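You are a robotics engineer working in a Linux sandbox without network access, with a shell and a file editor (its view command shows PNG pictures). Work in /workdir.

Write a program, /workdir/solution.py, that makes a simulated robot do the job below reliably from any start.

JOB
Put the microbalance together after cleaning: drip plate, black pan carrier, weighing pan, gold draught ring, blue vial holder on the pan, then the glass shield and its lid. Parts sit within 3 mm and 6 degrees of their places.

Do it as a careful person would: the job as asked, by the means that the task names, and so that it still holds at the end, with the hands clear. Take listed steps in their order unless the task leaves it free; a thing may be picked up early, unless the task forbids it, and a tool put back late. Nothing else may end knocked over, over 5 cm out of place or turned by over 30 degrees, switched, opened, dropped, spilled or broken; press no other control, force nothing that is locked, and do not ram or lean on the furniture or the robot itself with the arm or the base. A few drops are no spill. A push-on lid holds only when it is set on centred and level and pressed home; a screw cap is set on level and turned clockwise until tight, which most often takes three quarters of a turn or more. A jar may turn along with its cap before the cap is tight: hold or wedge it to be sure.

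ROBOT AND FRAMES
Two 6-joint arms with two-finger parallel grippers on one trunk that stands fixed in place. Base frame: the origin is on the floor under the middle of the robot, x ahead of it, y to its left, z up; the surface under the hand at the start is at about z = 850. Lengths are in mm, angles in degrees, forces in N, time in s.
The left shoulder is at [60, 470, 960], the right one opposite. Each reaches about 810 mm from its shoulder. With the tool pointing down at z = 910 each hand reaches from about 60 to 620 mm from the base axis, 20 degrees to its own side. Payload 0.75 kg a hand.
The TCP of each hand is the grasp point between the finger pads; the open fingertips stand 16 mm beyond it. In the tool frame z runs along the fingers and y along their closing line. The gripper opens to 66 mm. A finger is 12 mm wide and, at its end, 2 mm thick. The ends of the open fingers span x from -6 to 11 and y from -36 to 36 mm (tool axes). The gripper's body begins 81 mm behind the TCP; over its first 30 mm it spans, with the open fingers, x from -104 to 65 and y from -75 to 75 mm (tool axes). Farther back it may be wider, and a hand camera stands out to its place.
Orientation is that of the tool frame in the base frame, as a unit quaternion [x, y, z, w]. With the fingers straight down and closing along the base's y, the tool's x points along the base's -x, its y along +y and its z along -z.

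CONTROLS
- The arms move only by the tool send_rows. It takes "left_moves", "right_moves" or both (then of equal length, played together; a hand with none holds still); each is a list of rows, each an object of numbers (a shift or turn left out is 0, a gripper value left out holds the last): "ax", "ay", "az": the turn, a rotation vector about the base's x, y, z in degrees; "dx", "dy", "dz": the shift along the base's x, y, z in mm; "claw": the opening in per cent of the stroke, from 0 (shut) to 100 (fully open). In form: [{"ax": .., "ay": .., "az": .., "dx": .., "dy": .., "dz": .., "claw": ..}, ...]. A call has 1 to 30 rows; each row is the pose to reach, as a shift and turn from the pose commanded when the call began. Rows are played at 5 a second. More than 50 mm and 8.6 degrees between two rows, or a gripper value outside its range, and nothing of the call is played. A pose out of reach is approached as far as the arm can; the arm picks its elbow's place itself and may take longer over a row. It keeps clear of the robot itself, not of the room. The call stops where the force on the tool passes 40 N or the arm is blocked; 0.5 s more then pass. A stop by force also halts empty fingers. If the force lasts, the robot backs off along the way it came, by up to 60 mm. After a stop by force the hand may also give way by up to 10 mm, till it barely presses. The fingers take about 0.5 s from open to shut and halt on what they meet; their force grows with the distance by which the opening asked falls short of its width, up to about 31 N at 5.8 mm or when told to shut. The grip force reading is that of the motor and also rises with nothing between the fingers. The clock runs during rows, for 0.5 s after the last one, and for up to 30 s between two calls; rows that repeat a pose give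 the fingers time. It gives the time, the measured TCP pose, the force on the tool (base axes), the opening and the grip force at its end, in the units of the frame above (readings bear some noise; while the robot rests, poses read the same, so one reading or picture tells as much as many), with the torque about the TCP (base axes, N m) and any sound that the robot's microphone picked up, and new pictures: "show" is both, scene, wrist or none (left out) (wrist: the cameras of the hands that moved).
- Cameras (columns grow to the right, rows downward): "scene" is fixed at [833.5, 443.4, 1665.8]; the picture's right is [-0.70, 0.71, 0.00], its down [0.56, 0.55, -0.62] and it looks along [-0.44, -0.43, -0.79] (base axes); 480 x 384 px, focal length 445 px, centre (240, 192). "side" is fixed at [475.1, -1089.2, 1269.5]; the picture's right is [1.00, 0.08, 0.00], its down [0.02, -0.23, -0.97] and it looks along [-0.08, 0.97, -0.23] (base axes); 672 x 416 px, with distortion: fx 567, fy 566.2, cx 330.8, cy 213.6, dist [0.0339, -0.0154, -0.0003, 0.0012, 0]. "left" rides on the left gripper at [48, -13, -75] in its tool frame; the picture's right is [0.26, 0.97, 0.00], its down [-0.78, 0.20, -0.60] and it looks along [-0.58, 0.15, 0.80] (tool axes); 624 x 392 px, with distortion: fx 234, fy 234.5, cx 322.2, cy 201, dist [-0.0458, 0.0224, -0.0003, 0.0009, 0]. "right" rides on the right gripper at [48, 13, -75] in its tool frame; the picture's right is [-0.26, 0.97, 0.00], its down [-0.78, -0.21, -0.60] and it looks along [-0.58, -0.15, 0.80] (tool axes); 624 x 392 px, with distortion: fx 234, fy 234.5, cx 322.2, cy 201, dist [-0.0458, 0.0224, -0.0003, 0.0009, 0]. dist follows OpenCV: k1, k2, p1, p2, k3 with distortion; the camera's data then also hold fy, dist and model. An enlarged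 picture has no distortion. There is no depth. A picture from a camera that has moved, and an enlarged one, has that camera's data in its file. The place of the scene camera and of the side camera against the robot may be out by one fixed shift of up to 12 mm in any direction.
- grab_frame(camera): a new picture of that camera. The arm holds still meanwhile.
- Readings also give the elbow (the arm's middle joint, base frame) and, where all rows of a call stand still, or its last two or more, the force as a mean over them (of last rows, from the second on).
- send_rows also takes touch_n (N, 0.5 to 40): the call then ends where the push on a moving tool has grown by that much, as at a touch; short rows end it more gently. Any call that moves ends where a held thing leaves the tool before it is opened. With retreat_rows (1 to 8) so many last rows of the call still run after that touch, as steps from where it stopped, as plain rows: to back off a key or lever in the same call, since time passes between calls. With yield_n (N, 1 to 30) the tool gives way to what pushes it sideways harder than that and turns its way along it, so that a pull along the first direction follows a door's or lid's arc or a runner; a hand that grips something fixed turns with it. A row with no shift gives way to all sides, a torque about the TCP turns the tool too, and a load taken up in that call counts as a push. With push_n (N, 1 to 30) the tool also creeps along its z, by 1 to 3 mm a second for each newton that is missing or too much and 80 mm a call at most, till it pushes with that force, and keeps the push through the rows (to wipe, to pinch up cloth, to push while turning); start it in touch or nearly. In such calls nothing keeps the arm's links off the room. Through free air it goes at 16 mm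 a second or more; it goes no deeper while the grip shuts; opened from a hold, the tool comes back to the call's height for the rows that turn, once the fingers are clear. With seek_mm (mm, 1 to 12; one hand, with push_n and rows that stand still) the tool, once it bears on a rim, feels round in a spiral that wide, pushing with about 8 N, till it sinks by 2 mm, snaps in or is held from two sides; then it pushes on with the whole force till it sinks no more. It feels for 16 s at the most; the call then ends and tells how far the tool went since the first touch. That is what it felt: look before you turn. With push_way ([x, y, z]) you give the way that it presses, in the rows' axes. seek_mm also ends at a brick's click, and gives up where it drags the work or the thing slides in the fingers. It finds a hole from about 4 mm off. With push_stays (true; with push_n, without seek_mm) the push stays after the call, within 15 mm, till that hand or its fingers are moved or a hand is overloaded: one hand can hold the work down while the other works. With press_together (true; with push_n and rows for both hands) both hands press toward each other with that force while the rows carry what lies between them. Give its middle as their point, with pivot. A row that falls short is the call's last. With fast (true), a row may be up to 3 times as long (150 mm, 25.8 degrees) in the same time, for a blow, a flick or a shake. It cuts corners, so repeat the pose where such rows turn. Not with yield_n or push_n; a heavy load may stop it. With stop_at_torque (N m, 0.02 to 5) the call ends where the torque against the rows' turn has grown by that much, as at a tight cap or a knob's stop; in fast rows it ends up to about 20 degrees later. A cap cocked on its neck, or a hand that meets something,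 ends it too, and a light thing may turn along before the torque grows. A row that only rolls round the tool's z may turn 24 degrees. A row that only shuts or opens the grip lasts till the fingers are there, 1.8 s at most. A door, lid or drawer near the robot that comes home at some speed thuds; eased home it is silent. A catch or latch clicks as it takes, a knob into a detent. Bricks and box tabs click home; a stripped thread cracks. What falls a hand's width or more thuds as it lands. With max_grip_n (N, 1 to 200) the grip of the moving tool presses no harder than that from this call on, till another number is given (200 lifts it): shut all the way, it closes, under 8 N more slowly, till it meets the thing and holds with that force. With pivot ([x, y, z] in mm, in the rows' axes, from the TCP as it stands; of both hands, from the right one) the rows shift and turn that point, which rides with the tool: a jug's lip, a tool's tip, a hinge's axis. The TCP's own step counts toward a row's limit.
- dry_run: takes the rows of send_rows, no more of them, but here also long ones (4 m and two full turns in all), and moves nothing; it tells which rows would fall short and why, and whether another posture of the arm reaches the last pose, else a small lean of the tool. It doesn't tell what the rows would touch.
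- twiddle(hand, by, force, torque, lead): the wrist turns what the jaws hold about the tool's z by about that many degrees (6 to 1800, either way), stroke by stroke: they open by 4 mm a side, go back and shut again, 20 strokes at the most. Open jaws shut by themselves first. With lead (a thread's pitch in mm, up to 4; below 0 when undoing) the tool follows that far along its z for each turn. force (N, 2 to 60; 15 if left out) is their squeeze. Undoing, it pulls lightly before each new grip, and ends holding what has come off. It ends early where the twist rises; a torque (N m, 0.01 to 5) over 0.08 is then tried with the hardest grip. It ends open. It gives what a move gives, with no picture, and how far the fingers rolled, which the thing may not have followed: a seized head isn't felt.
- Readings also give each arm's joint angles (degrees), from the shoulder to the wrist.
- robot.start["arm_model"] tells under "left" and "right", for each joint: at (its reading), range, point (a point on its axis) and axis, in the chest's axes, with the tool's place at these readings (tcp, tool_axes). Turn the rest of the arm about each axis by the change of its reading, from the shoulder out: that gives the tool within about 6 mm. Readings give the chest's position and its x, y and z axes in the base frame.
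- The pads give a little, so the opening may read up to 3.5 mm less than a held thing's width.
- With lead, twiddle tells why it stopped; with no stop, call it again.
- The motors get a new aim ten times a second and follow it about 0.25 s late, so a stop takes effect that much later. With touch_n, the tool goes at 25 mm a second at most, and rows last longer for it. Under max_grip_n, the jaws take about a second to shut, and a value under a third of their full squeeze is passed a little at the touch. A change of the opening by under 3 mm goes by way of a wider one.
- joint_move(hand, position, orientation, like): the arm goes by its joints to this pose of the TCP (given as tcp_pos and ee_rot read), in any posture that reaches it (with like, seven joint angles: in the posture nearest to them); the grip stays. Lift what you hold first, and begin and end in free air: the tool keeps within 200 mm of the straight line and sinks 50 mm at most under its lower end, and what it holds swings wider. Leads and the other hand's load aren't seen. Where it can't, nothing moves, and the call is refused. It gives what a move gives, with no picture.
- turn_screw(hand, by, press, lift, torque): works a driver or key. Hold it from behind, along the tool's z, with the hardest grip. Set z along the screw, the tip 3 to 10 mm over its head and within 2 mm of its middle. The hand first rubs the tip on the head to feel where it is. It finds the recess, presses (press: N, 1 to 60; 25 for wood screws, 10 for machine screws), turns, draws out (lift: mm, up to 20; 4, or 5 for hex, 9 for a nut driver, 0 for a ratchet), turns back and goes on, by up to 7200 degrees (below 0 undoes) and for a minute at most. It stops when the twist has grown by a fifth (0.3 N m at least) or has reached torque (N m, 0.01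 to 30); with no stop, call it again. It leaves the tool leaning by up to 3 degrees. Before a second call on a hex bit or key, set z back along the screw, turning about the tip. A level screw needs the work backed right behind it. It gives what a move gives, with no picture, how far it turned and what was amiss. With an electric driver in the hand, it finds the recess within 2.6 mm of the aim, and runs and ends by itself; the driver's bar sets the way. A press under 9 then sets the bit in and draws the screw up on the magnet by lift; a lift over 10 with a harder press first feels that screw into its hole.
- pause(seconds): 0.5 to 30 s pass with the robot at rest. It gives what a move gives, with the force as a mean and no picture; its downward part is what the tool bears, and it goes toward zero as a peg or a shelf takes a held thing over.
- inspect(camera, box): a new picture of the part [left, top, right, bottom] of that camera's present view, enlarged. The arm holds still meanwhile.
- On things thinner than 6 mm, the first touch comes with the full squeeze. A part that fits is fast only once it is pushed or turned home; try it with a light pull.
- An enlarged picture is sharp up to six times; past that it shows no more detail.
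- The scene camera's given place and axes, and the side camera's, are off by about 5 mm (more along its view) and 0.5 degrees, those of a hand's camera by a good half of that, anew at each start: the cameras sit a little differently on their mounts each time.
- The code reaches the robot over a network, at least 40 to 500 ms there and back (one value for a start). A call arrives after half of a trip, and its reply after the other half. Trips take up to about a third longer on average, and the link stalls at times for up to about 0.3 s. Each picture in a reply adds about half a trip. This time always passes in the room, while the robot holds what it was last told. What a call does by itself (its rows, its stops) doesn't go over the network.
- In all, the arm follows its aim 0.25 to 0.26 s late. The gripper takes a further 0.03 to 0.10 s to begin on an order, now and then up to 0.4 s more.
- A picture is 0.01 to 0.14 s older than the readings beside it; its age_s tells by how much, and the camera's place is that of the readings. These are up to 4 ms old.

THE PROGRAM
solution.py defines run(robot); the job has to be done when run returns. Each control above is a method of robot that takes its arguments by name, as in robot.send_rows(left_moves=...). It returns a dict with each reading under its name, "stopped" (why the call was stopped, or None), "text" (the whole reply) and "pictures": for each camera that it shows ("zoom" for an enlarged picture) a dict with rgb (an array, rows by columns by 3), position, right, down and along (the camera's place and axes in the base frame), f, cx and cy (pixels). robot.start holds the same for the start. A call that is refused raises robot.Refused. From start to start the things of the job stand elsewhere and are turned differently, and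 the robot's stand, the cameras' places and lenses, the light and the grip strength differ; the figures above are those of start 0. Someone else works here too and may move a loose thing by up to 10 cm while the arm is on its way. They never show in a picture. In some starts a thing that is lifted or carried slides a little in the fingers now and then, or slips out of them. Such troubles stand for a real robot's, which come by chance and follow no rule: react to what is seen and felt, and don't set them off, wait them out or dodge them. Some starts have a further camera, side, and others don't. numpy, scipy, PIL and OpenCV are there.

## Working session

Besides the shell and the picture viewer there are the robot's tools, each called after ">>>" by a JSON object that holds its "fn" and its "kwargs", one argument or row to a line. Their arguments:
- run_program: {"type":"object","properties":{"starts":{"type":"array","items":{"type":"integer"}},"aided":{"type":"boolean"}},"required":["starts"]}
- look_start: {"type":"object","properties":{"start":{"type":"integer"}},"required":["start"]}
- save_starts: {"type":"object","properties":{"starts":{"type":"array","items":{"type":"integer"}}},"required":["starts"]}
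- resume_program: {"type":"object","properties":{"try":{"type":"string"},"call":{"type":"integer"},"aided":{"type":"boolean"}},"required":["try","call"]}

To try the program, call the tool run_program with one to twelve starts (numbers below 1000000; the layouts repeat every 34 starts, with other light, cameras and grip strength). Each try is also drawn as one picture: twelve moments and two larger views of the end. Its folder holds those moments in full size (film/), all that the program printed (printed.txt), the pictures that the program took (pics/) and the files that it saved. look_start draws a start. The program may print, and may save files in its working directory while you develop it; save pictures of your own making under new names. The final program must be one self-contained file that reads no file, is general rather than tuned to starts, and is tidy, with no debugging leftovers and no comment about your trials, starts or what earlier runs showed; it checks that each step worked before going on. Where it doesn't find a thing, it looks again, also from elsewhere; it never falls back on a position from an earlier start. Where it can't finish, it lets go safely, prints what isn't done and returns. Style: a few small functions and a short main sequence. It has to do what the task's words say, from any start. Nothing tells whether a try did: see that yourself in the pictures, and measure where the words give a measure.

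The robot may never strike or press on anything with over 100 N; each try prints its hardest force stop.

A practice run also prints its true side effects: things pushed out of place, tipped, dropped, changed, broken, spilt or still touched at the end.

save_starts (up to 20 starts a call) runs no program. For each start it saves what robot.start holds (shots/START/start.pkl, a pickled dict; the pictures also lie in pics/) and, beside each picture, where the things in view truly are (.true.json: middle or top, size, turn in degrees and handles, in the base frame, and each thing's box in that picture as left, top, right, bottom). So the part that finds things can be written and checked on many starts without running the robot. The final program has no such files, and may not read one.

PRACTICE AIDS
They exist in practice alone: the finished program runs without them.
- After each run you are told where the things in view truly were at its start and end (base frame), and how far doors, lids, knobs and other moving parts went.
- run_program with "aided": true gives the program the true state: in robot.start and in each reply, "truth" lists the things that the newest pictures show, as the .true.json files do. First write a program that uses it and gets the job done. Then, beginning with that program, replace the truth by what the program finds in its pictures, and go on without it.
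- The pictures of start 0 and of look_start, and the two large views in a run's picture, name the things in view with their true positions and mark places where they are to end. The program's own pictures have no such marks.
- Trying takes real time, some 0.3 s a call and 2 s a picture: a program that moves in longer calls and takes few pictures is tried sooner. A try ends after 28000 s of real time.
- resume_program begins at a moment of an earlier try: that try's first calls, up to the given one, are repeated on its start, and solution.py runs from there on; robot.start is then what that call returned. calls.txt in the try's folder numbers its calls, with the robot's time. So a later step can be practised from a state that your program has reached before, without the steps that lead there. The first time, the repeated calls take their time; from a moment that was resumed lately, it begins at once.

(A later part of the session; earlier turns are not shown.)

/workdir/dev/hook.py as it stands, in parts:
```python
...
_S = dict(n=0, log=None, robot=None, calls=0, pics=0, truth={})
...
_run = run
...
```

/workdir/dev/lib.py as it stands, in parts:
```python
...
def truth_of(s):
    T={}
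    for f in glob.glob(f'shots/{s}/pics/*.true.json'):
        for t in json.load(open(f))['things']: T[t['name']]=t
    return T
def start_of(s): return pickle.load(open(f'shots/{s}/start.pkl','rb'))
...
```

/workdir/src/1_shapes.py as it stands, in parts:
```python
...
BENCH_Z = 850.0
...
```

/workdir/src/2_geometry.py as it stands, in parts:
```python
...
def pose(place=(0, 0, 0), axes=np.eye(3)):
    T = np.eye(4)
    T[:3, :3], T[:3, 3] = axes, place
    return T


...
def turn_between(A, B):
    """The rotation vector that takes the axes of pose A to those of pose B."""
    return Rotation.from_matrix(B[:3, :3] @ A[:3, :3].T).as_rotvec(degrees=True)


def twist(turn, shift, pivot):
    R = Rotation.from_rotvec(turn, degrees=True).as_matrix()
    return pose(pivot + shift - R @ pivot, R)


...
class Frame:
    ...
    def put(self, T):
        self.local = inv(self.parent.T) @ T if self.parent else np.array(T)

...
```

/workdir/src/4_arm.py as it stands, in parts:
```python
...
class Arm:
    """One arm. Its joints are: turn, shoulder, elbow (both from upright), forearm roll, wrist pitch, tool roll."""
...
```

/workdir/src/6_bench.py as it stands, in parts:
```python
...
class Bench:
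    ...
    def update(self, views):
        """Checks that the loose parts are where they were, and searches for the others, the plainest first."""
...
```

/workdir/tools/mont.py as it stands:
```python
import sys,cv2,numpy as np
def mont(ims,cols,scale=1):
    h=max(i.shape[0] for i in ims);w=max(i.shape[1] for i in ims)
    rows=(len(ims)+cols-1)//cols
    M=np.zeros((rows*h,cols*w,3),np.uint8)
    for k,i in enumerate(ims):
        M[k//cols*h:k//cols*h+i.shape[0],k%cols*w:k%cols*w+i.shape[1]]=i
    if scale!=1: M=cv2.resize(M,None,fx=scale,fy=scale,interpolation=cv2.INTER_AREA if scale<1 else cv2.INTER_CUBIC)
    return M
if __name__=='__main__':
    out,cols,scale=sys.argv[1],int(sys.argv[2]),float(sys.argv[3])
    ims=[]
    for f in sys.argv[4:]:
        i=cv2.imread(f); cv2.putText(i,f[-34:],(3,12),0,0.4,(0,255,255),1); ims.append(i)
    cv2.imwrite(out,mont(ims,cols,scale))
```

```bash
cd /workdir && cat src/4_*.py src/5_*.py src/6_*.py
```

```text
# ---------------------------------------------------------------- the arms

SLACK = np.array([0.03, 0.15, 0.08, 0.1, 0.1, 0.3])  # smaller moves of the joints are not worth making
FINGER_SKIN, PALM_SKIN = skin([FINGER], 8), skin(PALM + [HAND_CAMERA], 14)


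class Trouble(Exception):
    """A step did not work out."""


class Arm:
    """One arm. Its joints are: turn, shoulder, elbow (both from upright), forearm roll, wrist pitch, tool roll."""

    def __init__(self, robot, side):
        self.robot, self.side = robot, side
        model = robot.start['arm_model'][side]
        chain = np.array([model['point'][1], model['point'][3], model['point'][5], model['tcp']])
        self.shoulder = chain[0] + robot.start['chest position']
        self.upper, self.fore, self.hand = norm(np.diff(chain, axis=0), axis=1)
        self.read = Frame()
        self.tool = Frame(parent=self.read)
        self.fingers = [Body(hulls=[FINGER * [1, s, 1]], lines=FINGER_EDGES * [1, s, 1], parent=self.tool)
                        for s in (1, -1)]
        self.links = [Body(hulls=[box([-35, 35], [-35, 35], [0, length])]) for length in (self.upper, self.fore)]
        self.links.append(Body(hulls=PALM))
        self.solids = self.fingers + self.links
        self.aim, self.trim, self.load, self.sighted = None, np.zeros(6), None, False
        self.note(robot.start)
        self.camera = Camera(robot, side, self.tool)

    def note(self, reply):
        axes = Rotation.from_quat(reply[self.side + '_ee_rot']).as_matrix()
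        self.read.local = pose(reply[self.side + '_tcp_pos'], axes)
        self.opening = reply[self.side + '_gripper_width']
        self.q = self.joints(self.tool.T)
        for finger, s in zip(self.fingers, (1, -1)):
            finger.local = pose((0, s * self.opening / 2, 0))
        self.pose_links(self.q)

    def pose_links(self, q):
        for link, T in zip(self.links, (*self.chain(q)[:2], self.true_pose(q))):
            link.local = T

    def chain(self, q):
        """The poses of the upper arm, the forearm and the tool as it would be read."""
        upper = pose(self.shoulder, euler('ZY', q[0], q[1]))
        fore = upper @ pose((0, 0, self.upper), euler('Y', q[2]))
        return upper, fore, fore @ pose((0, 0, self.fore), euler('ZYZ', *q[3:])) @ pose((0, 0, self.hand))

    def true_pose(self, q):
        return self.chain(q)[2] @ self.tool.local

    def wrist(self, T):
        return apply(T @ inv(self.tool.local), (0, 0, -self.hand)) - self.shoulder

    def joints(self, T):
        """The joint angles that truly bring the tool to T, or as near as the arm reaches."""
        x, y, z = self.wrist(T)
        a, b = self.upper, self.fore
        bend = np.arccos(np.clip((x * x + y * y + z * z - a * a - b * b) / (2 * a * b), -1, 1))
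        rise = np.arctan2(np.hypot(x, y), z) - np.arctan2(b * np.sin(bend), a + b * np.cos(bend))
        q = np.degrees([np.arctan2(y, x), rise, bend])
        R = euler('ZY', q[0], q[1] + q[2]).T @ (T @ inv(self.tool.local))[:3, :3]
        return np.r_[q, np.degrees([np.arctan2(R[1, 2], R[0, 2]), np.arccos(R[2, 2]), np.arctan2(R[2, 1], -R[2, 0])])]

    def within_reach(self, T, limit=592):
        """T, drawn in level toward the shoulder if the arm would be overstretched."""
        wrist = self.wrist(T)
        excess = norm(wrist[:2]) - np.sqrt(max(0, limit ** 2 - wrist[2] ** 2))
        return pose((*(-max(0, excess) * unit(wrist[:2])), 0)) @ T

    def skin(self, opening, load=None):
        """Points on the hand, and on the part that it holds, in the tool frame."""
        finger = FINGER_SKIN + [0, opening / 2, 0]
        held = [apply(load.local, circle(load.radius, z, 8)) for z in (0, load.height)] if load else []
        return np.vstack([finger, finger * [1, -1, 1], PALM_SKIN, *held])

    def line(self, start, end):
        """Joint angles along the straight way between two poses."""
        turn, shift = turn_between(start, end), (end - start)[:3, 3]
        parts = np.linspace(0, 1, int(norm(shift) / 25) + 2)[1:]
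        return [self.joints(self.within_reach(twist(turn * t, shift * t, start[:3, 3]) @ start)) for t in parts]

    def engage(self):
        """Gives the arm a known command, from which its rows count."""
        self.aim, T = self.q, self.read.T
        self.note(self.robot.joint_move(hand=self.side, position=T[:3, 3].tolist(),
                                        orientation=Rotation.from_matrix(T[:3, :3]).as_quat().tolist()))

    def send(self, rows):
        reply = self.robot.send_rows(**{self.side + '_moves': rows})
        self.note(reply)
        if reply['stopped']:
            self.aim, self.trim = self.q, np.zeros(6)
            raise Trouble('a move was stopped: ' + reply['stopped'])

    def led(self, q, sense):
        """The command that moves the joints to q in the given sense, against their sag and friction."""
        weight = (self.upper * np.sin(np.radians(q[1])) + self.fore * np.sin(np.radians(q[1] + q[2]))) / 600
        sag = np.array([0, -1.95 * weight, -0.35, 0, -0.15, 0])
        return q + self.trim + sag + sense * [0.12, 0.25 + 1.25 * weight, 0.38, 0.1, 0.15, 0.1]

    def ramp(self, a, b, step):
        """Tool poses from one set of joint angles to another, at most `step` mm and 7 degrees apart."""
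        poses = [self.chain(q)[2] for q in np.linspace(a, b, 5)]
        count = max(max(norm((B - A)[:3, 3]) / step, norm(turn_between(A, B)) / 7) for A, B in zip(poses, poses[1:]))
        return [self.chain(q)[2] for q in np.linspace(a, b, int(4 * count) + 2)[1:]]

    def drive(self, path, step=35):
        """Takes the joints through the path. Before a joint turns back, its play is taken up."""
        poses, q = [self.chain(self.aim)[2]], self.q
        for target in path:
            sense = np.sign(target - q) * (abs(target - q) > SLACK)
            if abs(self.led(q, sense) - self.aim).max() > 0.45:
                poses += self.ramp(self.aim, self.led(q, sense), 20)
                self.aim = self.led(q, sense)
            poses += self.ramp(self.aim, self.led(target, sense), step)
            self.aim, q = self.led(target, sense), target
        poses += poses[-1:] * 3
        for i in range(0, len(poses) - 1, 30):
            steps = [np.r_[(T - poses[i])[:3, 3], turn_between(poses[i], T)].tolist() for T in poses[i + 1:i + 31]]
            self.send([dict(zip(('dx', 'dy', 'dz', 'ax', 'ay', 'az'), s)) for s in steps])
        trace('      joints', sense.astype(int), (q - self.q).round(2).tolist())  #DBG
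        self.trim = (self.trim + 0.6 * (q - self.q).clip(-0.5, 0.5)).clip(-0.7, 0.7)

    def miss(self, goal, point):
        return apply(goal, point) - apply(self.tool.T, point)

    def shift(self, goal, point, give=0.9, step=10):
        """One straight move that brings a point of the tool to where the goal pose has it.

        The shoulder is the coarsest joint. It is kept still where a lean of up to `give` makes up for that.
        """
        trace('  shift', self.miss(goal, point), round(norm(turn_between(self.tool.T, goal)), 1))  #DBG
        axis, pivot = euler('Z', self.q[0])[:, 1], apply(goal, point)
        q = min((self.joints(twist(axis * a, 0, pivot) @ goal) for a in np.linspace(-give, give, 41)),
                key=lambda q: abs(q[1] - self.q[1]))
        self.drive([q] if abs(q[1] - self.q[1]) < SLACK[1] else self.line(self.tool.T, goal), step)
        trace('    left', self.miss(goal, point))  #DBG

    def home_in(self, goal, point, across):
        """Corrects the tool's pose till the point is that near to its goal sideways."""
        for tries in range(9):
            miss, turn = self.miss(goal, point), norm(turn_between(self.tool.T, goal))
            if norm(miss[:2]) < across * max(1, tries / 4) and abs(miss[2]) < 2.5 and turn < 2:
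                return
            self.shift(goal, point)
        raise Trouble('the %s hand does not come to its goal' % self.side)

    def lower(self, goal, point, stride):
        """Goes straight down to the goal in strides, each correcting the last, and ends early where it is held up."""
        stalls = 0
        while self.miss(goal, point)[2] < -0.9 and stalls < 2:
            height = -self.miss(goal, point)[2]
            drop = min(height, stride, 2 + height / 2)
            self.shift(raised(goal, height - drop), point, give=2, step=4)
            stalls = stalls + 1 if height + self.miss(goal, point)[2] < 0.35 * drop else 0

    def jaws(self, opening):
        self.send([{'claw': float(np.clip(100 * opening / STROKE, 0, 100))}] * 3)
# ---------------------------------------------------------------- searching

CELL, TILE = 2, 100  # a search map's cells in mm, and the cells along a tile that shares one template


def doubled(x, y):
    """A direction without its sign, as the cosine and sine of twice its angle."""
    return np.stack([x * x - y * y, 2 * x * y], -1)


def votes(view, body, corner, tiles, blur):
    """A map of how well the picture's edges agree with the body, were it shifted level to each cell."""
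    field = doubled(view.gx, view.gy).mean(2)
    field = cv2.GaussianBlur(field / (norm(field, axis=2, keepdims=True) + (4 * view.noise) ** 2), (0, 0), blur)
    lens = np.array([[view.f, 0, view.centre[0]], [0, view.f, view.centre[1]], [0, 0, 1]]) @ inv(view.camera.T)[:3]
    total, was = np.zeros((tiles[1] * TILE, tiles[0] * TILE), np.float32), body.T
    for i, j in itertools.product(*map(range, tiles)):
        origin = np.r_[corner + CELL * TILE * np.array([i, j]), was[2, 3]]
        body.put(pose(origin + [CELL * TILE / 2, CELL * TILE / 2, 0], was[:3, :3]))
        edges = view.edges(body, [body], 3 + 2 * blur, framed=False)
        tile = total[j * TILE:(j + 1) * TILE, i * TILE:(i + 1) * TILE]
        for point, normal in zip(edges.points - body.place + origin, np.float32(doubled(*edges.normals.T))):
            warp = lens @ np.array([[CELL, 0, point[0]], [0, CELL, point[1]], [0, 0, point[2]], [0, 0, 1]])
            seen = cv2.warpPerspective(field, warp, (TILE, TILE), flags=cv2.WARP_INVERSE_MAP | cv2.INTER_LINEAR)
            tile += seen @ normal
        tile /= len(edges.points) + 10
    body.put(was)
    return total


def likely_places(views, body, low, high, blur=0.5, allowed=None, count=3):
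    """The places between two corners that the pictures speak most for: by all cameras together, then by each."""
    tiles, maps = np.ceil((high - low) / (CELL * TILE) - 1e-6).astype(int), {}
    corner = (low + high - tiles * CELL * TILE) / 2
    for view in views:
        maps[view.camera] = np.maximum(maps.get(view.camera, 0), votes(view, body, corner, tiles, blur))
    maps = list(maps.values())
    cells = np.indices(maps[0].shape)[::-1].reshape(2, -1).T * CELL + corner
    cells = np.c_[cells, np.full(len(cells), body.place[2])]
    inside = ((cells[:, :2] >= low) & (cells[:, :2] <= high)).all(1) & (allowed(cells) if allowed else True)
    together = [sum(m + 3 * cv2.dilate(m, np.ones((5, 5))) for m in maps)] if len(maps) > 1 else []
    places = []
    for total in together + maps:
        peaks = np.flatnonzero(inside & (total == cv2.dilate(total, np.ones((9, 9)))).ravel())
        for i in peaks[np.argsort(-total.ravel()[peaks])[:count]]:
            places += [cells[i]] * all(norm(cells[i] - place) > 6 for place in places)
    return places


def best_of(frames, guesses, refine, least, enough=0.55):
    """Refines one guess after another from the same beginning, and leaves the frames as the best one had them.

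    Tells whether any scored the least that is asked; if none did, the frames are as before.
    """
    def restore(state):
        for frame, local in zip(frames, state):
            frame.local = local

    beginning = [frame.local for frame in frames]
    best = (least, beginning)
    for guess in guesses:
        restore(beginning)
        score = refine(guess)
        trace('    guess', guess if np.size(guess) < 5 else guess[:3, 3], round(score, 2))  #DBG
        if score > best[0]:
            best = (score, [frame.local for frame in frames])
        if score > enough:
            break
    restore(best[1])
    return best[1] is not beginning


# ---------------------------------------------------------------- seeing the bench

SURE = 0.4  # the share of its edges by which a body counts as seen
WILD, ROUGH, FINE = 12, 5, 1.5  # how far a hand's true pose is in doubt: at first, after a long and after a short move


class Bench:
    """All that is known about the room: the arms, the cameras, the balance and the parts."""

    def __init__(self, robot):
        self.arms = [Arm(robot, side) for side in ('left', 'right')]
        self.cameras = [Camera(robot, name) for name in ('scene', 'side') if name in robot.start['pictures']]
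        self.balance = Body(BALANCE, [HOUSING])
        self.room = Body(hulls=FIXTURES, parent=self.balance)
        self.parts = [Part(name) for name in SHAPES]
        self.found = []
        for arm in self.arms:
            fit([arm.camera.first], arm.fingers, [], [free(arm.camera, 3, 0.2)], reach=25, spacing=3)

    def resting(self, but=None):
        return [body for body in self.found if body is not but and not body.parent]

    def solids(self, also=None):
        return list({*self.found, *filter(None, [also]), *(solid for arm in self.arms for solid in arm.solids)})

    def seat(self, part):
        return self.balance.place + [0, 0, part.shape.seat]

    def overview(self):
        """Enlarged pictures of the right, middle and left of the worktop from each fixed camera."""
        (x0, y0), (x1, y1) = WORKTOP
        cuts = np.linspace(y0, y1, 4)
        return [camera.look(apply(self.balance.T, box([x0, x1], [a, b], [0, 80])), 10)
                for camera in self.cameras for a, b in zip(cuts, cuts[1:])]

    def credit(self, views, body):
        """How well the pictures bear a body out, where it may be hidden from a camera by something unknown."""
        solids = self.solids(body)
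        each = [match([v for v in views if v.camera is camera], body, solids)[0] for camera in {v.camera for v in views}]
        return 0.4 * match(views, body, solids)[0] + 0.6 * max(each)

    def find_balance(self, views):
        def refine(place):
            self.balance.put(pose(place))
            for view in views:
                fit([view], [self.balance], solids, [free(view.camera, 8, 0.5)], 18, spacing=3)
            return match(views, self.balance, solids)[0]

        self.balance.put(pose((0, 0, BENCH_Z)))
        solids, places = self.solids(self.balance), likely_places(views, self.balance, *WITHIN_REACH)
        if not best_of([self.balance, *self.cameras], places, refine, 0.33, 0.45):
            raise Trouble('the balance is not to be seen')
        self.found.append(self.balance)

    def find_part(self, views, part):
        """Searches the worktop for a part that stands on its foot."""
        def vacant(places):
            return gaps(places + [0, 0, 6], self.resting(but=part)) > 0.8 * part.outlines[0][:, 0].max() - 10

        def refine(place):
            part.put(pose(place))
            fit(views, [part], self.solids(part), [free(part, (3, 3, 0))], 8, spacing=4)
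            return self.credit(views, part)

        part.put(pose((0, 0, BENCH_Z)))
        places = likely_places(views, part, *(WORKTOP + self.balance.place[:2]), allowed=vacant)
        if best_of([part], places, refine, SURE):
            self.found.append(part)

    def calibrate(self, views):
        """Fits the fixed cameras and all that has been found to each other."""
        bodies = self.resting()
        freedoms = [free(camera, 4, 0.4) for camera in self.cameras] + [free(b, (2, 2, 0)) for b in bodies[1:]]
        fit(views, bodies, self.solids(), freedoms, 10)

    def update(self, views):
        """Checks that the loose parts are where they were, and searches for the others, the plainest first."""
        loose = sorted((part for part in self.parts if not part.home), key=lambda part: -part.radius - part.height)
        for part in loose:
            if part in self.found and self.credit(views, part) < SURE:
                self.found.remove(part)
        for part in loose:
            if part not in self.found:
                trace('  search', part.name)  #DBG
                self.find_part(views, part)
                self.calibrate([view for view in views if view.camera in self.cameras])
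        shown('update', self, views, self.found)  #DBG

    def sight_part(self, arm, part, doubt):
        """Finds the hand's true pose, which is in doubt by so many mm, from how its camera sees a resting part."""
        view = arm.camera.look(apply(part.T, part.corners), 22 * doubt)
        bodies, solids, place = self.resting(), self.solids(), part.place
        before('sight_part', self, [view], arm, part, doubt)  #DBG

        def guesses():
            yield place
            yield from likely_places([view], part, place[:2] - 4 * doubt, place[:2] + 4 * doubt, blur=2)

        def refine(seen):
            arm.tool.put(pose(place - seen) @ arm.tool.T)
            if doubt > FINE:
                fit([view], bodies, solids, [free(arm.tool, doubt, 2.5)], 48)
            fit([view], bodies, solids, [free(arm.tool, FINE, 0.7), free(part, (1, 1, 0))], 12)
            return match([view], part, solids)[0]

        seen = best_of([arm.tool, part], guesses(), refine, SURE, 0.5)
        shown('sight_part', self, [view], [part], arm)  #DBG
        if not seen:
            raise Trouble('the %s is not where it was' % part.name)
        arm.sighted = True

    def close_ups(self, arm, points, doubt):
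        """Pictures of the points from the hand's camera and the fixed ones, and freedoms for the fixed ones' aim."""
        views = [arm.camera.look(points, 8 * doubt)] + [camera.look(points, 2.5 * doubt) for camera in self.cameras]
        return views, [free(camera, turn=0.02) for camera in self.cameras]

    def sight_load(self, arm, place, doubt):
        """Finds how the held part lies in the hand, and the hand's true pose over the place where it is to go."""
        part, solids = arm.load, self.solids()
        views, aims = self.close_ups(arm, np.vstack([apply(part.T, part.corners), place + circle(55, 0, 20)]), doubt)
        before('sight_load', self, views, arm, place, doubt)  #DBG

        def in_hand(scale):
            axes = euler('Z', bearing(arm.tool.T[:3, 1]) - 90)
            turn = np.array([4 if part.shape.wall else 1, 5, 0])
            return free(part, scale * np.array([2.5, 0.5, 2.5]), scale * turn, apply(arm.tool.T, PAD), axes)

        def refine(slip):
            part.local = twist([0, slip[0], 0], 0, PAD) @ part.local @ pose((0, 0, -slip[1]))
            fit(views[:1], [part], solids, [in_hand(1)], 45 if doubt > FINE or any(slip) else 18)
            if doubt > FINE:
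                fit(views, self.found, solids, [free(arm.tool, doubt, 2.5)], 72)
            fit(views, self.found, solids, [free(arm.tool, FINE, 0.7), in_hand(0.5), *aims], 12)
            return min(match(views[:1], part, solids)[0], self.credit(views[1:], part) + 0.1)

        slips = [(turn, slide) for turn in (0, 12, -12, 25, -25) for slide in (0, 6)]
        seen = best_of([arm.tool, part, *self.cameras], slips, refine, SURE, 0.5)
        shown('sight_load', self, views, [part, self.balance], arm)  #DBG
        if not seen:
            raise Trouble('the %s cannot be made out in the hand' % part.name)

    def check_home(self, arm, part):
        """Measures how a part that was let go on the balance sits there."""
        views, aims = self.close_ups(arm, np.vstack([apply(part.T, part.corners), part.place + circle(55, 0, 20)]), 3)

        def refine(spread):
            freedoms = [free(arm.tool, FINE, 0.7), free(part, spread, (spread, spread, 0)), *aims]
            fit(views, self.found, self.solids(), freedoms, 9 * spread)
            return match(views, part, self.solids())[0]

        seen = best_of([arm.tool, part, *self.cameras], (2, 5, 5), refine, SURE, 0.5)
        part.home = seen and norm(part.place - self.seat(part)) < 2.5 and lean(part.T) < 4
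        shown('released', self, views, [p for p in self.parts if p.home or p is part], arm)  #DBG
        trace('result', part.name, part.home, part.place - self.seat(part), round(lean(part.T), 1))  #DBG
        if not part.home:
            raise Trouble('the %s does not sit right' % part.name)
```

```bash
cd /workdir && cat src/7_*.py src/8_*.py dev/hook.py
```

```text
# ---------------------------------------------------------------- choosing grips and ways

TILTS = (10, 20, 30, 35, 40, 45, 50, 55, 60)
HEADINGS = (0, 15, -15, 30, -30, 45, -45, 60, -60, 80, -80)
CLEAR, WELL_CLEAR = 15, 26  # the room that a hand needs when it has just been sighted, and on its way
Move = namedtuple('Move', 'cost arm grip start end')


def grips(part):
    """Poses of the tool in the part's frame, from upright to leaning far out, each with its cost."""
    shape = part.shape
    for tilt, side in itertools.product(TILTS, (1, -1) if shape.wall else (0,)):
        axes = euler('Y', 180 - tilt)
        yield ((tilt - 20) / 10) ** 2, pose([0, side * shape.wall, shape.pad] - axes @ PAD, axes)


def strain(q):
    """What a posture costs for being near the joints' limits, full stretch or a straight wrist."""
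    spare = np.array([q[2] - 20, 150 - q[2], q[4] - 15, 120 - q[4], 100 - abs(q[3]), 160 - abs(q[5]), 78 - q[1]])
    return np.inf if spare.min() < 0 else (((18 - spare[:4]).clip(0) / 5) ** 2).sum()


def best_hold(bench, arm, part, grip, place):
    """The cheapest way round to hold the part level at a place: its cost and the pose of the tool."""
    others = bench.resting(but=part) + [bench.room]
    points = arm.skin(part.shape.jaw)
    wanted = np.minimum(2 + 0.12 * norm(points - PAD, axis=1), CLEAR)
    ahead = bearing(place - arm.shoulder) - bearing(grip[:3, 1]) + 90
    best = (np.inf, None)
    for heading in HEADINGS:
        T = pose(place, euler('Z', ahead + heading)) @ grip
        cost = strain(arm.joints(T)) + (heading / 35) ** 2 + 30 * (norm(arm.wrist(raised(T, 40))) > 594)
        if cost < best[0]:
            tips = norm(points - PAD, axis=1) < 25
            placed = apply(T, points)
            gap = gaps(placed, others)
            if place[2] > BENCH_Z + 20:
                gap[tips] = CLEAR
            gap = np.minimum(gap, bench.room.distance(placed + [0, 0, 70]))
            cost += max(0, (wanted - gap).max()) ** 2 / 2 + 200 * (gap.min() < 0.5)
            best = min(best, (cost, T), key=lambda option: option[0])
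    return best


def best_move(bench, part, start, end):
    """The cheapest way for one hand to carry the part between two places."""
    best = Move(np.inf, None, None, None, None)
    for arm, (cost, grip) in itertools.product(bench.arms, grips(part)):
        ends = []
        for place in (end, start):
            if cost < best.cost:
                more, T = best_hold(bench, arm, part, grip, place)
                cost, ends = cost + more, [T] + ends
        if cost < best.cost:
            best = Move(cost, arm, grip, *ends)
    return best


def free_spots(bench, part, count=6):
    """Places on the bench that both arms reach and where the part would stand clear of everything."""
    (x0, y0), (x1, y1) = WORKTOP + np.array([[20], [-20]]) + part.radius * np.array([[1], [-1]])
    spots = apply(bench.balance.T, box(np.arange(x0, x1, 10), np.arange(y0, y1, 10), [0]))
    room = np.min([gaps(spots + [0, 0, z], bench.resting(but=part)) for z in (-40, 8)], axis=0) - part.radius
    far = np.max([norm((spots - arm.shoulder)[:, :2], axis=1) for arm in bench.arms], axis=0)
    chosen = []
    for i in np.argsort(far - 4 * room.clip(0, 50)):
        if room[i] > 14 and all(norm(spots[i] - spot) > 45 for spot in chosen) and len(chosen) < count:
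            chosen.append(spots[i])
    return chosen


def next_move(bench, part):
    """Straight to the seat if one hand can do that well, else to a spot from where it can. Gives move and place."""
    seat = bench.seat(part)
    direct = best_move(bench, part, part.place, seat)
    options = [(direct.cost, direct, seat)]
    for spot in free_spots(bench, part) if direct.cost > 15 else []:
        first = best_move(bench, part, part.place, spot)
        options.append((first.cost + best_move(bench, part, spot, seat).cost + 15, first, spot))
    cost, move, place = min(options, key=lambda option: option[0])
    trace('plan', part.name, move.arm and move.arm.side, 'cost', round(cost, 1), round(direct.cost, 1), 'to', place, 'tilt', move.arm and round(180 - lean(move.grip)), move.arm and move.arm.joints(move.start), move.arm and move.arm.joints(move.end))  #DBG
    if cost > 150:
        raise Trouble('no hand can get at the ' + part.name)
    return move, place


def clearance(bench, arm, poses):
    points = arm.skin(arm.opening, arm.load)
    return gaps(np.vstack([apply(T, points) for T in poses]), bench.resting() + [bench.room]).min()


def backed_off(bench, arm, T, way=UP):
    """The nearest pose from T in that direction at which the hand and its load are well clear of everything."""
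    poses = {far: arm.within_reach(pose(unit(way) * far) @ T) for far in range(0, 160, 5)}
    return poses[max(poses, key=lambda far: min(WELL_CLEAR, clearance(bench, arm, [poses[far]])) - far / 15)]


def route(bench, arm, goal, level, back):
    """A way up to a level, across (drawn in by `back` at the middle) and down; and the room that it leaves."""
    start = arm.tool.T
    first, last = (arm.within_reach(raised(T, max(0, level - T[2, 3]))) for T in (start, goal))
    a, b = arm.joints(first), arm.joints(last)
    middle = arm.true_pose((a + b) / 2)
    middle = arm.joints(pose((*(-back * unit(arm.wrist(middle)[:2])), 0)) @ middle)
    rise, fall = arm.line(start, first), arm.line(last, goal)
    room = [WELL_CLEAR, clearance(bench, arm, map(arm.true_pose, np.linspace([a, middle], [middle, b], 16).reshape(-1, 6)))]
    for end, way in ((start, rise), (goal, fall)):
        tight = max(0, CLEAR - clearance(bench, arm, [end]))
        room.append(clearance(bench, arm, map(arm.true_pose, way)) + tight + WELL_CLEAR - CLEAR)
    return [*rise, middle, b, *fall], min(room)


def travel(bench, arm, goal):
    """Moves the hand to the goal: an empty one high over all parts, a loaded one slowly and as low as is clear."""
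    lowest = min(arm.tool.place[2], goal[2, 3]) if arm.load else BENCH_Z + 150
    ways = {(up, back): route(bench, arm, goal, lowest + up, back) for up in range(0, 240, 20) for back in (0, 70)}
    up, back = max(ways, key=lambda way: ways[way][1] - sum(way) / 30)
    path, room = ways[up, back]
    trace('travel', arm.side, up, back, round(room, 1))  #DBG
    if room < 7:
        raise Trouble('there is no clear way for the %s hand' % arm.side)
    arm.drive(path, 16 if arm.load else 32)
    trace('    left', arm.miss(goal, PAD))  #DBG


def fly_over(bench, arm, place):
    """Brings the hand to where its camera looks down on a place and all round it."""
    heading = euler('Z', bearing(place - arm.shoulder))
    T = pose((*place[:2], BENCH_Z), heading) @ pose((-110, 0, 190), euler('Y', 165))
    travel(bench, arm, backed_off(bench, arm, T, -heading[:, 0]))


def park(bench, arm):
    """Draws the arm back to where it is out of the other's way and hides least from the fixed cameras."""
    outward = np.sign(arm.shoulder[1])
    worktop = box(np.arange(220, 640, 40), np.arange(-280, 520, 40), [BENCH_Z + 30])

    def hidden(q):
        arm.pose_links(q)
        return sum(np.any([solid.hides(worktop, camera.place) for solid in arm.links], axis=0).sum()
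                   for camera in bench.cameras) + abs(q[0]) / 10

    q = min((np.array([outward * turn, -12, 100, 0, 92, 0]) for turn in (0, 30, 60, 90)), key=hidden)
    arm.pose_links(arm.q)
    if abs(q - arm.q).max() > 8:
        travel(bench, arm, arm.true_pose(q))


# ---------------------------------------------------------------- handling

def holds(arm, part):
    return max(0.4, part.shape.width - 3.5) < arm.opening < part.shape.width + 2.5


def level_at(arm, place):
    """The pose of the tool that holds its load level at a place, turned as it is now."""
    part = arm.load
    T = twist(unit(np.cross(part.T[:3, 2], UP)) * lean(part.T), 0, part.place) @ arm.tool.T
    return pose(place - part.place) @ T


def rise(bench, arm):
    arm.drive(arm.line(arm.tool.T, backed_off(bench, arm, arm.tool.T)), step=8)


def close_on(arm, part, side):
    """Shuts the jaws, which square the part up between them."""
    arm.jaws(0)
    trace('grip', part.name, arm.opening, apply(inv(part.T), apply(arm.tool.T, PAD)))  #DBG
    if not holds(arm, part):
        arm.jaws(part.shape.jaw)
        raise Trouble('the hand missed the ' + part.name)
    arm.load, part.home = part, False
    part.attach(arm.tool)
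    axis, pad = part.local[:3, 2], apply(inv(part.local), PAD)
    part.local = twist(np.cross([0, 1, 0], axis) * np.degrees(axis[1]), 0, PAD) @ part.local
    part.local = pose((0, -side - apply(part.local, (0, 0, pad[2]))[1], 0)) @ part.local


def let_go(arm):
    part, arm.load = arm.load, None
    part.attach(None)
    arm.jaws(min(part.shape.jaw, part.shape.width + 8))


def pick(bench, part, move):
    arm, shape = move.arm, part.shape
    grip, over = inv(part.T) @ move.start, part.height - shape.pad + 11
    arm.jaws(shape.jaw)
    if not arm.sighted:
        fly_over(bench, arm, part.place)
        bench.sight_part(arm, part, WILD)
    travel(bench, arm, backed_off(bench, arm, raised(part.T @ grip, over), UP - move.start[:3, 2]))
    bench.sight_part(arm, part, ROUGH)
    arm.shift(raised(part.T @ grip, over + 4), PAD)
    bench.sight_part(arm, part, FINE)
    arm.home_in(raised(part.T @ grip, over), PAD, min(1.5, (shape.jaw - shape.width) / 3))
    arm.lower(part.T @ grip, PAD, stride=9)
    if norm(arm.miss(part.T @ grip, PAD)) > 4:
        raise Trouble('the fingers do not get round the ' + part.name)
    close_on(arm, part, np.sign(move.grip[1, 3]) * shape.wall)
    rise(bench, arm)
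    if not holds(arm, part):
        raise Trouble('the %s slipped out' % part.name)


def put(bench, part, move, place):
    arm, shape = move.arm, part.shape
    on_seat = place[2] > BENCH_Z + 20
    hover, entry = (shape.hover - shape.seat, shape.entry - shape.seat) if on_seat else (18, 2)
    travel(bench, arm, backed_off(bench, arm, raised(move.end, hover + 10)))
    bench.sight_load(arm, place, ROUGH)
    arm.home_in(level_at(arm, place + UP * hover), part.local[:3, 3], 1.5)
    arm.lower(level_at(arm, place + UP * (entry + 7)), part.local[:3, 3], stride=12)
    for _ in range(4):
        bench.sight_load(arm, place, FINE)
        arm.home_in(level_at(arm, place + UP * (entry + 4)), part.local[:3, 3], 0.7 if on_seat else 3)
        arm.lower(level_at(arm, place), part.local[:3, 3], stride=5)
        bench.sight_load(arm, place, FINE)
        if part.place[2] < place[2] + 2:
            break
        trace('BLOCKED', part.place - place)  #DBG
        arm.shift(raised(arm.tool.T, place[2] + entry + 7 - part.place[2]), PAD, give=2, step=4)
    else:
        raise Trouble('the %s does not go home' % part.name)
    let_go(arm)
    part.put(pose(np.r_[part.place[:2], place[2]]))
    rise(bench, arm)
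    if on_seat:
        bench.check_home(arm, part)


def set_down(bench, arm):
    """Puts the held part back on the bench by feel."""
    part = arm.load
    grip = inv(part.local)
    grip = pose(axes=euler('Z', 90 - bearing(grip[:3, 1]))) @ grip
    cost, goal = min((best_hold(bench, arm, part, grip, spot) for spot in free_spots(bench, part)),
                     key=lambda hold: hold[0], default=(np.inf, None))
    if goal is None:
        raise Trouble('there is no room to put the %s down' % part.name)
    travel(bench, arm, backed_off(bench, arm, goal))
    arm.lower(raised(goal, -6), part.local[:3, 3], stride=8)
    let_go(arm)


def clear_hands(bench):
    """Empties the hands and draws them back."""
    for arm in bench.arms:
        if arm.aim is None:
            arm.engage()
        if arm.load and arm.opening > 0.4:
            set_down(bench, arm)
        elif arm.load:
            bench.found.remove(arm.load)
            let_go(arm)
        park(bench, arm)


def search_by_hand(bench, part):
    """Looks for a part through the hands' cameras, from over one stretch of the worktop after another."""
    for place in apply(bench.balance.T, box([-60, -200], [-200, 0, 220], [0])):
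        arm = min(bench.arms, key=lambda arm: norm(place - arm.shoulder))
        arm.jaws(STROKE)
        fly_over(bench, arm, place)
        view = arm.camera.look()
        fit([view], bench.resting(), bench.solids(), [free(arm.tool, ROUGH if arm.sighted else WILD, 2.5)], 48)
        bench.find_part([view], part)
        shown('by hand', bench, [view], [part], arm)  #DBG
        park(bench, arm)
        if part in bench.found:
            return
    raise Trouble('the %s is not to be found' % part.name)


def survey(bench):
    if bench.balance not in bench.found:
        bench.find_balance([camera.look() for camera in bench.cameras])
    bench.update(bench.overview())


def bring(bench, part):
    """Takes the part to its seat, or to a spot from where the next move can."""
    if part not in bench.found:
        search_by_hand(bench, part)
    move, place = next_move(bench, part)
    pick(bench, part, move)
    put(bench, part, move, place)


def run(robot):
    bench, troubles = Bench(robot), 0
    for _ in range(40):
        try:
            clear_hands(bench)
            waiting = [part for part in bench.parts if not part.home]
            if not waiting or troubles >= 12:
                break
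            survey(bench)
            bring(bench, waiting[0])
        except (Trouble, robot.Refused) as trouble:
            trace('TROUBLE', trouble)  #DBG
            print(trouble)
            troubles += 1
    missing = [part.name for part in bench.parts if not part.home]
    print('Not in place: ' + ', '.join(missing) if missing else 'The balance is put together.')
# ======== development hooks (not in the final program)
import pickle as _pk, time as _time, traceback as _tb, io as _io
np.set_printoptions(suppress=True, precision=1, linewidth=220)
_S = dict(n=0, log=None, robot=None, calls=0, pics=0, truth={})
def trace(*a):
    if _S['log'] is None: _S['log'] = open('trace.txt', 'w')
    print(f"[{_S['calls']}]", *a, file=_S['log'], flush=True)
class _P(_pk.Pickler):
    def persistent_id(self, o):
        if isinstance(o, _Spy): return 'robot'
    def reducer_override(self, o):
        if type(o) is View:
            ok, png = cv2.imencode('.png', o.rgb)
            return (dict, (dict(kind='View', png=png.tobytes(), f=o.f, centre=o.centre, camera=o.camera),))
        return NotImplemented
def _frames(bench):
    d = {'balance': bench.balance, **{p.name: p for p in bench.parts}, **{c.name: c for c in bench.cameras}}
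    for a in bench.arms: d.update({a.side + '.read': a.read, a.side + '.tool': a.tool, a.side: a.camera})
    return d
def _state(bench, views):
    F = _frames(bench); name = {id(f): k for k, f in F.items()}
    return dict(frames={k: (f.local.copy(), name.get(id(f.parent))) for k, f in F.items()},
                arms={a.side: (a.opening, a.q.copy(), a.load and a.load.name) for a in bench.arms},
                views=[(v.camera.name, v.f, v.centre, cv2.imencode('.png', v.rgb)[1].tobytes()) for v in views],
                truth=dict(_S['truth']), calls=_S['calls'], found=[name[id(b)] for b in bench.found], home=[p.name for p in bench.parts if p.home])
def before(tag, bench, views, *args):
    _S['before'] = dict(_state(bench, []), args=[getattr(a, 'side', None) or getattr(a, 'name', None) or a for a in args if not isinstance(a, np.ndarray)] + [a for a in args if isinstance(a, np.ndarray)])
def shown(tag, bench, views, bodies, arm=None):
    _S['n'] += 1
    st = _state(bench, views); st['tag'] = tag; st['before'] = _S.pop('before', None)
    _pk.dump(st, open(f"look{_S['n']:03d}.pkl", 'wb'))
    solids = bench.solids()
    txt = ' '.join(f"{getattr(b, 'name', 'balance').split()[-1]}:" + ','.join('%.2f/%d' % match([v], b, solids) for v in views) for b in bodies)
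    if arm: txt += f' bias {arm.tool.local[:3, 3]} {turn_between(np.eye(4), arm.tool.local)}'
    if arm and arm.load:
        p = arm.load; t = _S['truth'].get(p.name); tb = _S['truth'].get('microbalance')
        txt += f' part {p.place - bench.balance.place} lean {lean(p.T):.1f} pad {apply(inv(pose(p.place, p.T[:3,:3] @ euler("Z", bearing((inv(p.T) @ arm.tool.T)[:3, 1]) - 90))), apply(arm.tool.T, PAD))} tilt {180 - lean(inv(p.local)):.1f} roll {np.degrees(np.arcsin(p.local[1, 2])):.1f}'
        if t and tb: txt += f" TRUE {np.array(t['centre']) - p.T[:3, 2] * p.height / 2 - [tb['centre'][0] + 28, tb['centre'][1], 850]} {t['tilt']}"
    trace(f"look{_S['n']}", tag, txt)
class _Spy:
    def __init__(s, robot): s._r = robot; s.start = robot.start; s.Refused = robot.Refused; s._see(robot.start)
    def _see(s, r):
        for t in r.get('truth') or []:
            o = _S['truth'].get(t['name']); _S['truth'][t['name']] = t
            if o and 'foot_top_z' in t and t['foot_top_z'][0] < 853 and o['foot_top_z'][0] < 853 and norm(np.subtract(o['centre'], t['centre'])) > 3: trace('MOVED', t['name'], o['centre'], t['centre'], t['tilt'])
    def __getattr__(s, k):
        f = getattr(s._r, k)
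        def g(**kw):
            r = f(**kw); _S['calls'] += 1; _S['pics'] += len(r.get('pictures') or {}); s._see(r)
            if r.get('stopped'): trace('STOPPED', r['stopped'])
            if 'heard' in r.get('text', '') or 'sound' in r.get('text', ''): trace('SOUND', [l for l in r['text'].split('\n') if 'heard' in l or 'sound' in l])
            if k == 'send_rows':
                _S.setdefault('rows', []).append((_S['calls'], kw, {a: b for a, b in r.items() if a not in ('text', 'truth', 'pictures')}))
            return r
        return g
_run = run
def run(robot):
    t0 = _time.time(); c0 = _time.process_time()
    try: _run(_Spy(robot))
    except Exception: trace(_tb.format_exc()); print(_tb.format_exc()[-600:])
    _pk.dump(_S.get('rows'), open('rows.pkl', 'wb'))
    print(f"calls {_S['calls']} pics {_S['pics']} real {_time.time() - t0:.0f} cpu {_time.process_time() - c0:.0f}")
```

```bash
cd /workdir && cat dev/lib.py && cat dev/t_plan.py && cat dev/show.py && cat tools/build.py
```

```text
import sys,os,pickle,types,glob,json,time
os.chdir('/workdir'); sys.path[:0]=['tools']
from build import source
from mont import mont
exec(compile(source(),'solution_dev','exec'))
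_S['log']=sys.stdout
def truth_of(s):
    T={}
    for f in glob.glob(f'shots/{s}/pics/*.true.json'):
        for t in json.load(open(f))['things']: T[t['name']]=t
    return T
def start_of(s): return pickle.load(open(f'shots/{s}/start.pkl','rb'))
def true_bench(s):
    b=Bench(types.SimpleNamespace(start=start_of(s))); t=truth_of(s)
    b.balance.put(pose(np.r_[t['microbalance']['centre'][:2], BENCH_Z] + [28, 0, 0]))
    for p in b.parts: p.put(pose(np.r_[t[p.name]['centre'][:2], BENCH_Z]))
    b.found=[b.balance]+b.parts
    return b
_B={}
def restore(run,n,when='after'):
    """bench and views of a logged look"""
    st=pickle.load(open(f'runs/{run}/look{n:03d}.pkl','rb'))
    if 'b' not in _B: _B['b']=Bench(types.SimpleNamespace(start=start_of(0))); _B['cams']={c.name:c for c in _B['b'].cameras}
    b=_B['b']; S=st['before'] if when=='before' and st.get('before') else st
    b.cameras=[c for k,c in _B['cams'].items() if k in S['frames']]
    F=_frames(b)
    for k,(T,par) in S['frames'].items():
        F[k].local=T.copy()
        if isinstance(F[k],Part): F[k].parent=F[par] if par else None
    for a in b.arms:
        a.opening,a.q,ld=S['arms'][a.side]; a.load=F[ld] if ld else None; a.pose_links(a.q)
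        for f,s in zip(a.fingers,(1,-1)): f.local=pose((0,s*a.opening/2,0))
    b.found=[F[k] for k in S['found']] if 'found' in S else [b.balance]+b.parts
    for p in b.parts: p.home=p.name in S.get('home',[])
    V=[View(dict(f=f,cx=c[0]+.5,cy=c[1]+.5,rgb=cv2.imdecode(np.frombuffer(p,np.uint8),1)),F[nm]) for nm,f,c,p in st['views']]
    return b,V,st
def draw(v,bodies,solids,scale=1,col=(0,255,0),sp=7):
    im=cv2.resize(v.rgb[:,:,::-1],None,fx=scale,fy=scale,interpolation=cv2.INTER_CUBIC)
    for b in bodies:
        for p in v.edges(b,solids,sp).pixels: cv2.circle(im,tuple(int(round(x)) for x in ((p+.5)*scale-.5)*16),12,col,-1,cv2.LINE_AA,4)
    return im
def scat(x,y,c=None,title='',W=260,H=200,xl=None,yl=None):
    x,y=np.array(x,float),np.array(y,float); im=np.full((H,W,3),255,np.uint8)
    xl=xl or np.percentile(x,[1,99])+np.array([-1,1])*.05*np.ptp(x); yl=yl or np.percentile(y,[1,99])+np.array([-1,1])*.05*np.ptp(y)
    f=lambda a,b:(int(np.clip((a-xl[0])/(xl[1]-xl[0]+1e-9),-1,2)*W),int(H-np.clip((b-yl[0])/(yl[1]-yl[0]+1e-9),-1,2)*H))
    cv2.line(im,f(0,yl[0]),f(0,yl[1]),(200,200,200)); cv2.line(im,f(xl[0],0),f(xl[1],0),(200,200,200))
    c=np.zeros(len(x)) if c is None else np.array(c,float); col=cv2.applyColorMap(np.uint8((c-c.min())/(np.ptp(c)+1e-9)*255),cv2.COLORMAP_JET)[:,0]
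    for a,b,k in zip(x,y,col): cv2.circle(im,f(a,b),2,k.tolist(),-1)
    cv2.putText(im,'%s x[%.2f %.2f] y[%.2f %.2f]'%(title,*xl,*yl),(2,10),0,.35,(0,0,0)); cv2.rectangle(im,(0,0),(W-1,H-1),(0,0,0)); return im
exec(open('/workdir/dev/lib.py').read())
_S['log']=open(os.devnull,'w')
for s in map(int,sys.argv[1:]) if sys.argv[1:] else range(34):
    b=true_bench(s); out=[]; t0=time.time()
    for p in b.parts:
        o=''
        try:
            for leg in range(3):
                m,place=next_move(b,p); p.put(pose(place))
                o+=f"{m.arm.side[0].upper()}{180-lean(m.grip):.0f}({m.cost:.0f})"
                if place[2]>870: break
        except Trouble: o+='FAIL'; p.put(pose(b.seat(p)))
        out.append(f'{o:16s}')
    print(f'{s:2d}',*out,f'{time.time()-t0:.0f}s')
exec(open('/workdir/dev/lib.py').read())
# show.py run cols scale n[:view][r] ...
run,cols,scale=sys.argv[1],int(sys.argv[2]),float(sys.argv[3]); ims=[]
for a in sys.argv[4:]:
    raw=a.endswith('r'); a=a.rstrip('r'); r=run
    if '/' in a: r,a=a.split('/')
    n,_,k=a.partition(':'); b,V,st=restore(r,int(n))
    for i,v in enumerate(V):
        if not k or str(i) in k:
            im=draw(v,[] if raw else [b.balance]+b.parts,b.solids(),scale); cv2.putText(im,f'{n} {st["tag"]}',(3,12),0,.45,(0,0,255),1); ims.append(im)
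cv2.imwrite('view/a.png',mont(ims,cols))
import os,sys,re
os.chdir('/workdir')
def source(final=False):
    s=''.join(open('src/'+f).read() for f in sorted(os.listdir('src')) if f.endswith('.py'))
    if final: return ''.join(l for l in s.splitlines(True) if '#DBG' not in l)
    return s+'\n\n'+open('dev/hook.py').read()
if __name__=='__main__':
    s=source('final' in sys.argv)
    for a in sys.argv[1:]:
        if a.endswith('.py'): s+='\n'+open(a).read()
    open('solution.py','w').write(s); compile(s,'solution.py','exec'); print(len(s.splitlines()),'lines')
```

```bash
cd /workdir && cat > dev/t_flow.py <<'EOF'
exec(open('/workdir/dev/lib.py').read())
# the whole sequence with an ideal arm and no pictures
import traceback
V='-v' in sys.argv
_S['log']=sys.stdout if V else open(os.devnull,'w')
class Fake:
    Refused=KeyError
    def __init__(s,st):
        s.start=st; s.cmd={k:pose(st[k+'_tcp_pos'],Rotation.from_quat(st[k+'_ee_rot']).as_matrix()) for k in('left','right')}; s.w={'left':66,'right':66}; s.rows=0; s.calls=0; s.worst=99
    def rep(s):
        r={'stopped':None}
        for k,T in s.cmd.items(): r.update({k+'_tcp_pos':T[:3,3],k+'_ee_rot':Rotation.from_matrix(T[:3,:3]).as_quat(),k+'_gripper_width':s.w[k]})
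        return r
    def joint_move(s,**k): return s.rep()
    def send_rows(s,**kw):
        s.calls+=1
        for k in('left','right'):
            rows=kw.get(k+'_moves')
            if not rows: continue
            s.rows+=len(rows); assert len(rows)<=30
            T0=s.cmd[k]; P=T0
            for r in rows:
                g=lambda n:r.get(n,0)
                T=twist([g('ax'),g('ay'),g('az')],np.array([g('dx'),g('dy'),g('dz')]),T0[:3,3])@T0
                assert norm((T-P)[:3,3])<50 and norm(turn_between(P,T))<8.6,(norm((T-P)[:3,3]),norm(turn_between(P,T)))
                P=T
                if 'claw' in r:
                    s.w[k]=r['claw']*.66
                    if r['claw']==0: s.w[k]=[p for p in s.b.parts if not p.home][0].shape.width-1
            s.cmd[k]=P
        return s.rep()
Arm.led=lambda self,q,sense:q
def sp(self,arm,part,d): arm.sighted=True
def ch(self,arm,part): part.home=True
Bench.sight_part=sp; Bench.sight_load=lambda *a:None; Bench.check_home=ch
survey=lambda b:None
_B0=Bench; _tr=travel
def travel(b,a,g):
    t=time.process_time(); _tr(b,a,g); F.tt=max(getattr(F,'tt',0),time.process_time()-t)
_trace=trace
def trace(*a):
    if a[0]=='plan': out.append(f"{a[2] and a[2][0].upper()}{a[9]}({a[4]:.0f})")
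    if a[0]=='travel' and a[4]<20: out.append(f'[room {a[4]:.0f}]')
    if a[0]=='TROUBLE': out.append('!!'+str(a[1]))
    _trace(*a)
for s in [int(a) for a in sys.argv[1:] if a.isdigit()] or range(34):
    F=Fake(start_of(s)); out=[]; t0=time.time()
    def Bench(robot):
        b=_B0(robot); t=truth_of(s); F.b=b
        b.balance.put(pose(np.r_[t['microbalance']['centre'][:2], BENCH_Z] + [28, 0, 0]))
        for p in b.parts: p.put(pose(np.r_[t[p.name]['centre'][:2], BENCH_Z]))
        b.found=[b.balance]+b.parts; return b
    import io,contextlib
    try:
        with contextlib.redirect_stdout(io.StringIO()) if not V else contextlib.nullcontext(): _run(F)
    except Exception: traceback.print_exc()
    print(f'{s:2d}',*out,f'| rows {F.rows} calls {F.calls} {time.time()-t0:.0f}s travel {F.tt:.1f}s',flush=True)
EOF
timeout 550 python dev/t_flow.py 0 15 2>&1 | tail -30
```

```text
 0 R20(16) L30(1) L30(2) L30(2) L50(11) L30(2) L30(1) !!the left hand does not come to its goal L30(1) !!the left hand does not come to its goal L30(1) !!the left hand does not come to its goal L30(1) !!the left hand does not come to its goal L30(1) !!the left hand does not come to its goal L30(1) !!the left hand does not come to its goal L30(1) !!the left hand does not come to its goal L30(1) !!the left hand does not come to its goal L30(1) !!the left hand does not come to its goal L30(1) !!the left hand does not come to its goal L30(1) !!the left hand does not come to its goal L30(1) !!the left hand does not come to its goal | rows 3783 calls 481 56s travel 1.2s
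15 R40(5) L45(8) R45(8) R40(6) R45(7) L50(10) L55(13) | rows 1445 calls 168 20s travel 0.9s
```

```bash
cd /workdir && timeout 550 python dev/t_flow.py -v 0 2>&1 | grep -v joints | awk '/plan glass/{f=1} f' | head -70
```

```text
[0] plan glass shield left cost 1.4 1.4 to [583.  90. 902.] tilt 30 [-24.   13.3 103.7  -7.2  33.4  12.9] [-34.   50.6  35.7   7.2  64.5 -14.4]
[0] travel left 0 0 26
[0]     left [ 0. -0.  0.]
[0]   shift [  4.4  -2.7 -15.3] 0.0
[0]     left [ 0. -0.  0.]
[0]   shift [ 0. -0. -4.] 0.0
[0]     left [ 0. -0.  0.]
[0]   shift [ 0. -0. -9.] 0.6
[0]     left [ 0. -0. -0.]
[0]   shift [ 0. -0. -9.] 2.0
[0]     left [ 0. -0. -0.]
[0]   shift [ 0.  -0.  -5.5] 0.0
[0]     left [ 0. -0.  0.]
[0]   shift [ 0.  -0.  -1.5] 1.2
[0]     left [ 0. -0.  0.]
[0] grip glass shield 2.4 [24.6 39.5 86. ]
[0] travel left 100 0 26
[0]     left [ 0. -0.  0.]
[0]   shift [ 36.3 -23.9 -50. ] 1.6
[0]     left [ 4.3 -2.9  0. ]
[0]   shift [ 4.3 -2.9  0. ] 0.0
[0]     left [ 4.3 -2.9  0. ]
[0]   shift [ 4.3 -2.9  0. ] 0.0
[0]     left [ 4.3 -2.9  0. ]
[0]   shift [ 4.3 -2.9  0. ] 0.0
[0]     left [ 4.3 -2.9  0. ]
[0]   shift [ 4.3 -2.9  0. ] 0.0
[0]     left [ 4.3 -2.9  0. ]
[0]   shift [ 4.3 -2.9  0. ] 0.0
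[0]     left [ 4.3 -2.9  0. ]
[0]   shift [ 4.3 -2.9  0. ] 0.0
[0]     left [ 4.3 -2.9  0. ]
[0]   shift [ 4.3 -2.9  0. ] 0.0
[0]     left [ 4.3 -2.9  0. ]
[0]   shift [ 4.3 -2.9  0. ] 0.0
[0]     left [ 4.3 -2.9  0. ]
[0] TROUBLE the left hand does not come to its goal
the left hand does not come to its goal
[0] travel left 140 0 26
[0]     left [ 0. -0.  0.]
[0]   shift [ 0. -0. -8.] 0.0
[0]     left [0. 0. 0.]
[0]   shift [ 0.  0. -8.] 0.5
[0]     left [0. 0. 0.]
[0]   shift [ 0.  0. -8.] 1.1
[0]     left [ 0.  0. -0.]
[0]   shift [ 0.  0. -8.] 1.7
[0]     left [0. 0. 0.]
[0]   shift [ 0.  0. -4.] 0.0
[0]     left [ 0. -0. -0.]
[0] travel left 0 0 26
[0]     left [ 0. -0.  0.]
[0] plan glass shield left cost 1.4 1.4 to [583.  90. 902.] tilt 30 [-51.3  35.5  72.8  -4.3  42.    8.2] [-34.   50.6  35.7   7.2  64.5 -14.4]
[0] travel left 0 0 26
[0]     left [ 0.  0. -0.]
[0]   shift [  2.8  -4.3 -15.3] 0.0
[0]     left [ 0. -0.  0.]
[0]   shift [ 0. -0. -4.] 0.0
[0]     left [ 0. -0. -0.]
[0]   shift [ 0. -0. -9.] 0.4
[0]     left [ 0.  0. -0.]
[0]   shift [ 0.  0. -9.] 1.3
[0]     left [ 0. -0.  0.]
[0]   shift [ 0.  -0.  -5.5] 0.0
[0]     left [ 0. -0. -0.]
[0]   shift [ 0.  -0.  -1.5] 0.7
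[0]     left [0. 0. 0.]
[0] grip glass shield 2.4 [25.  39.3 86. ]
[0] travel left 120 0 25.9
[0]     left [ 0. -0.  0.]
```

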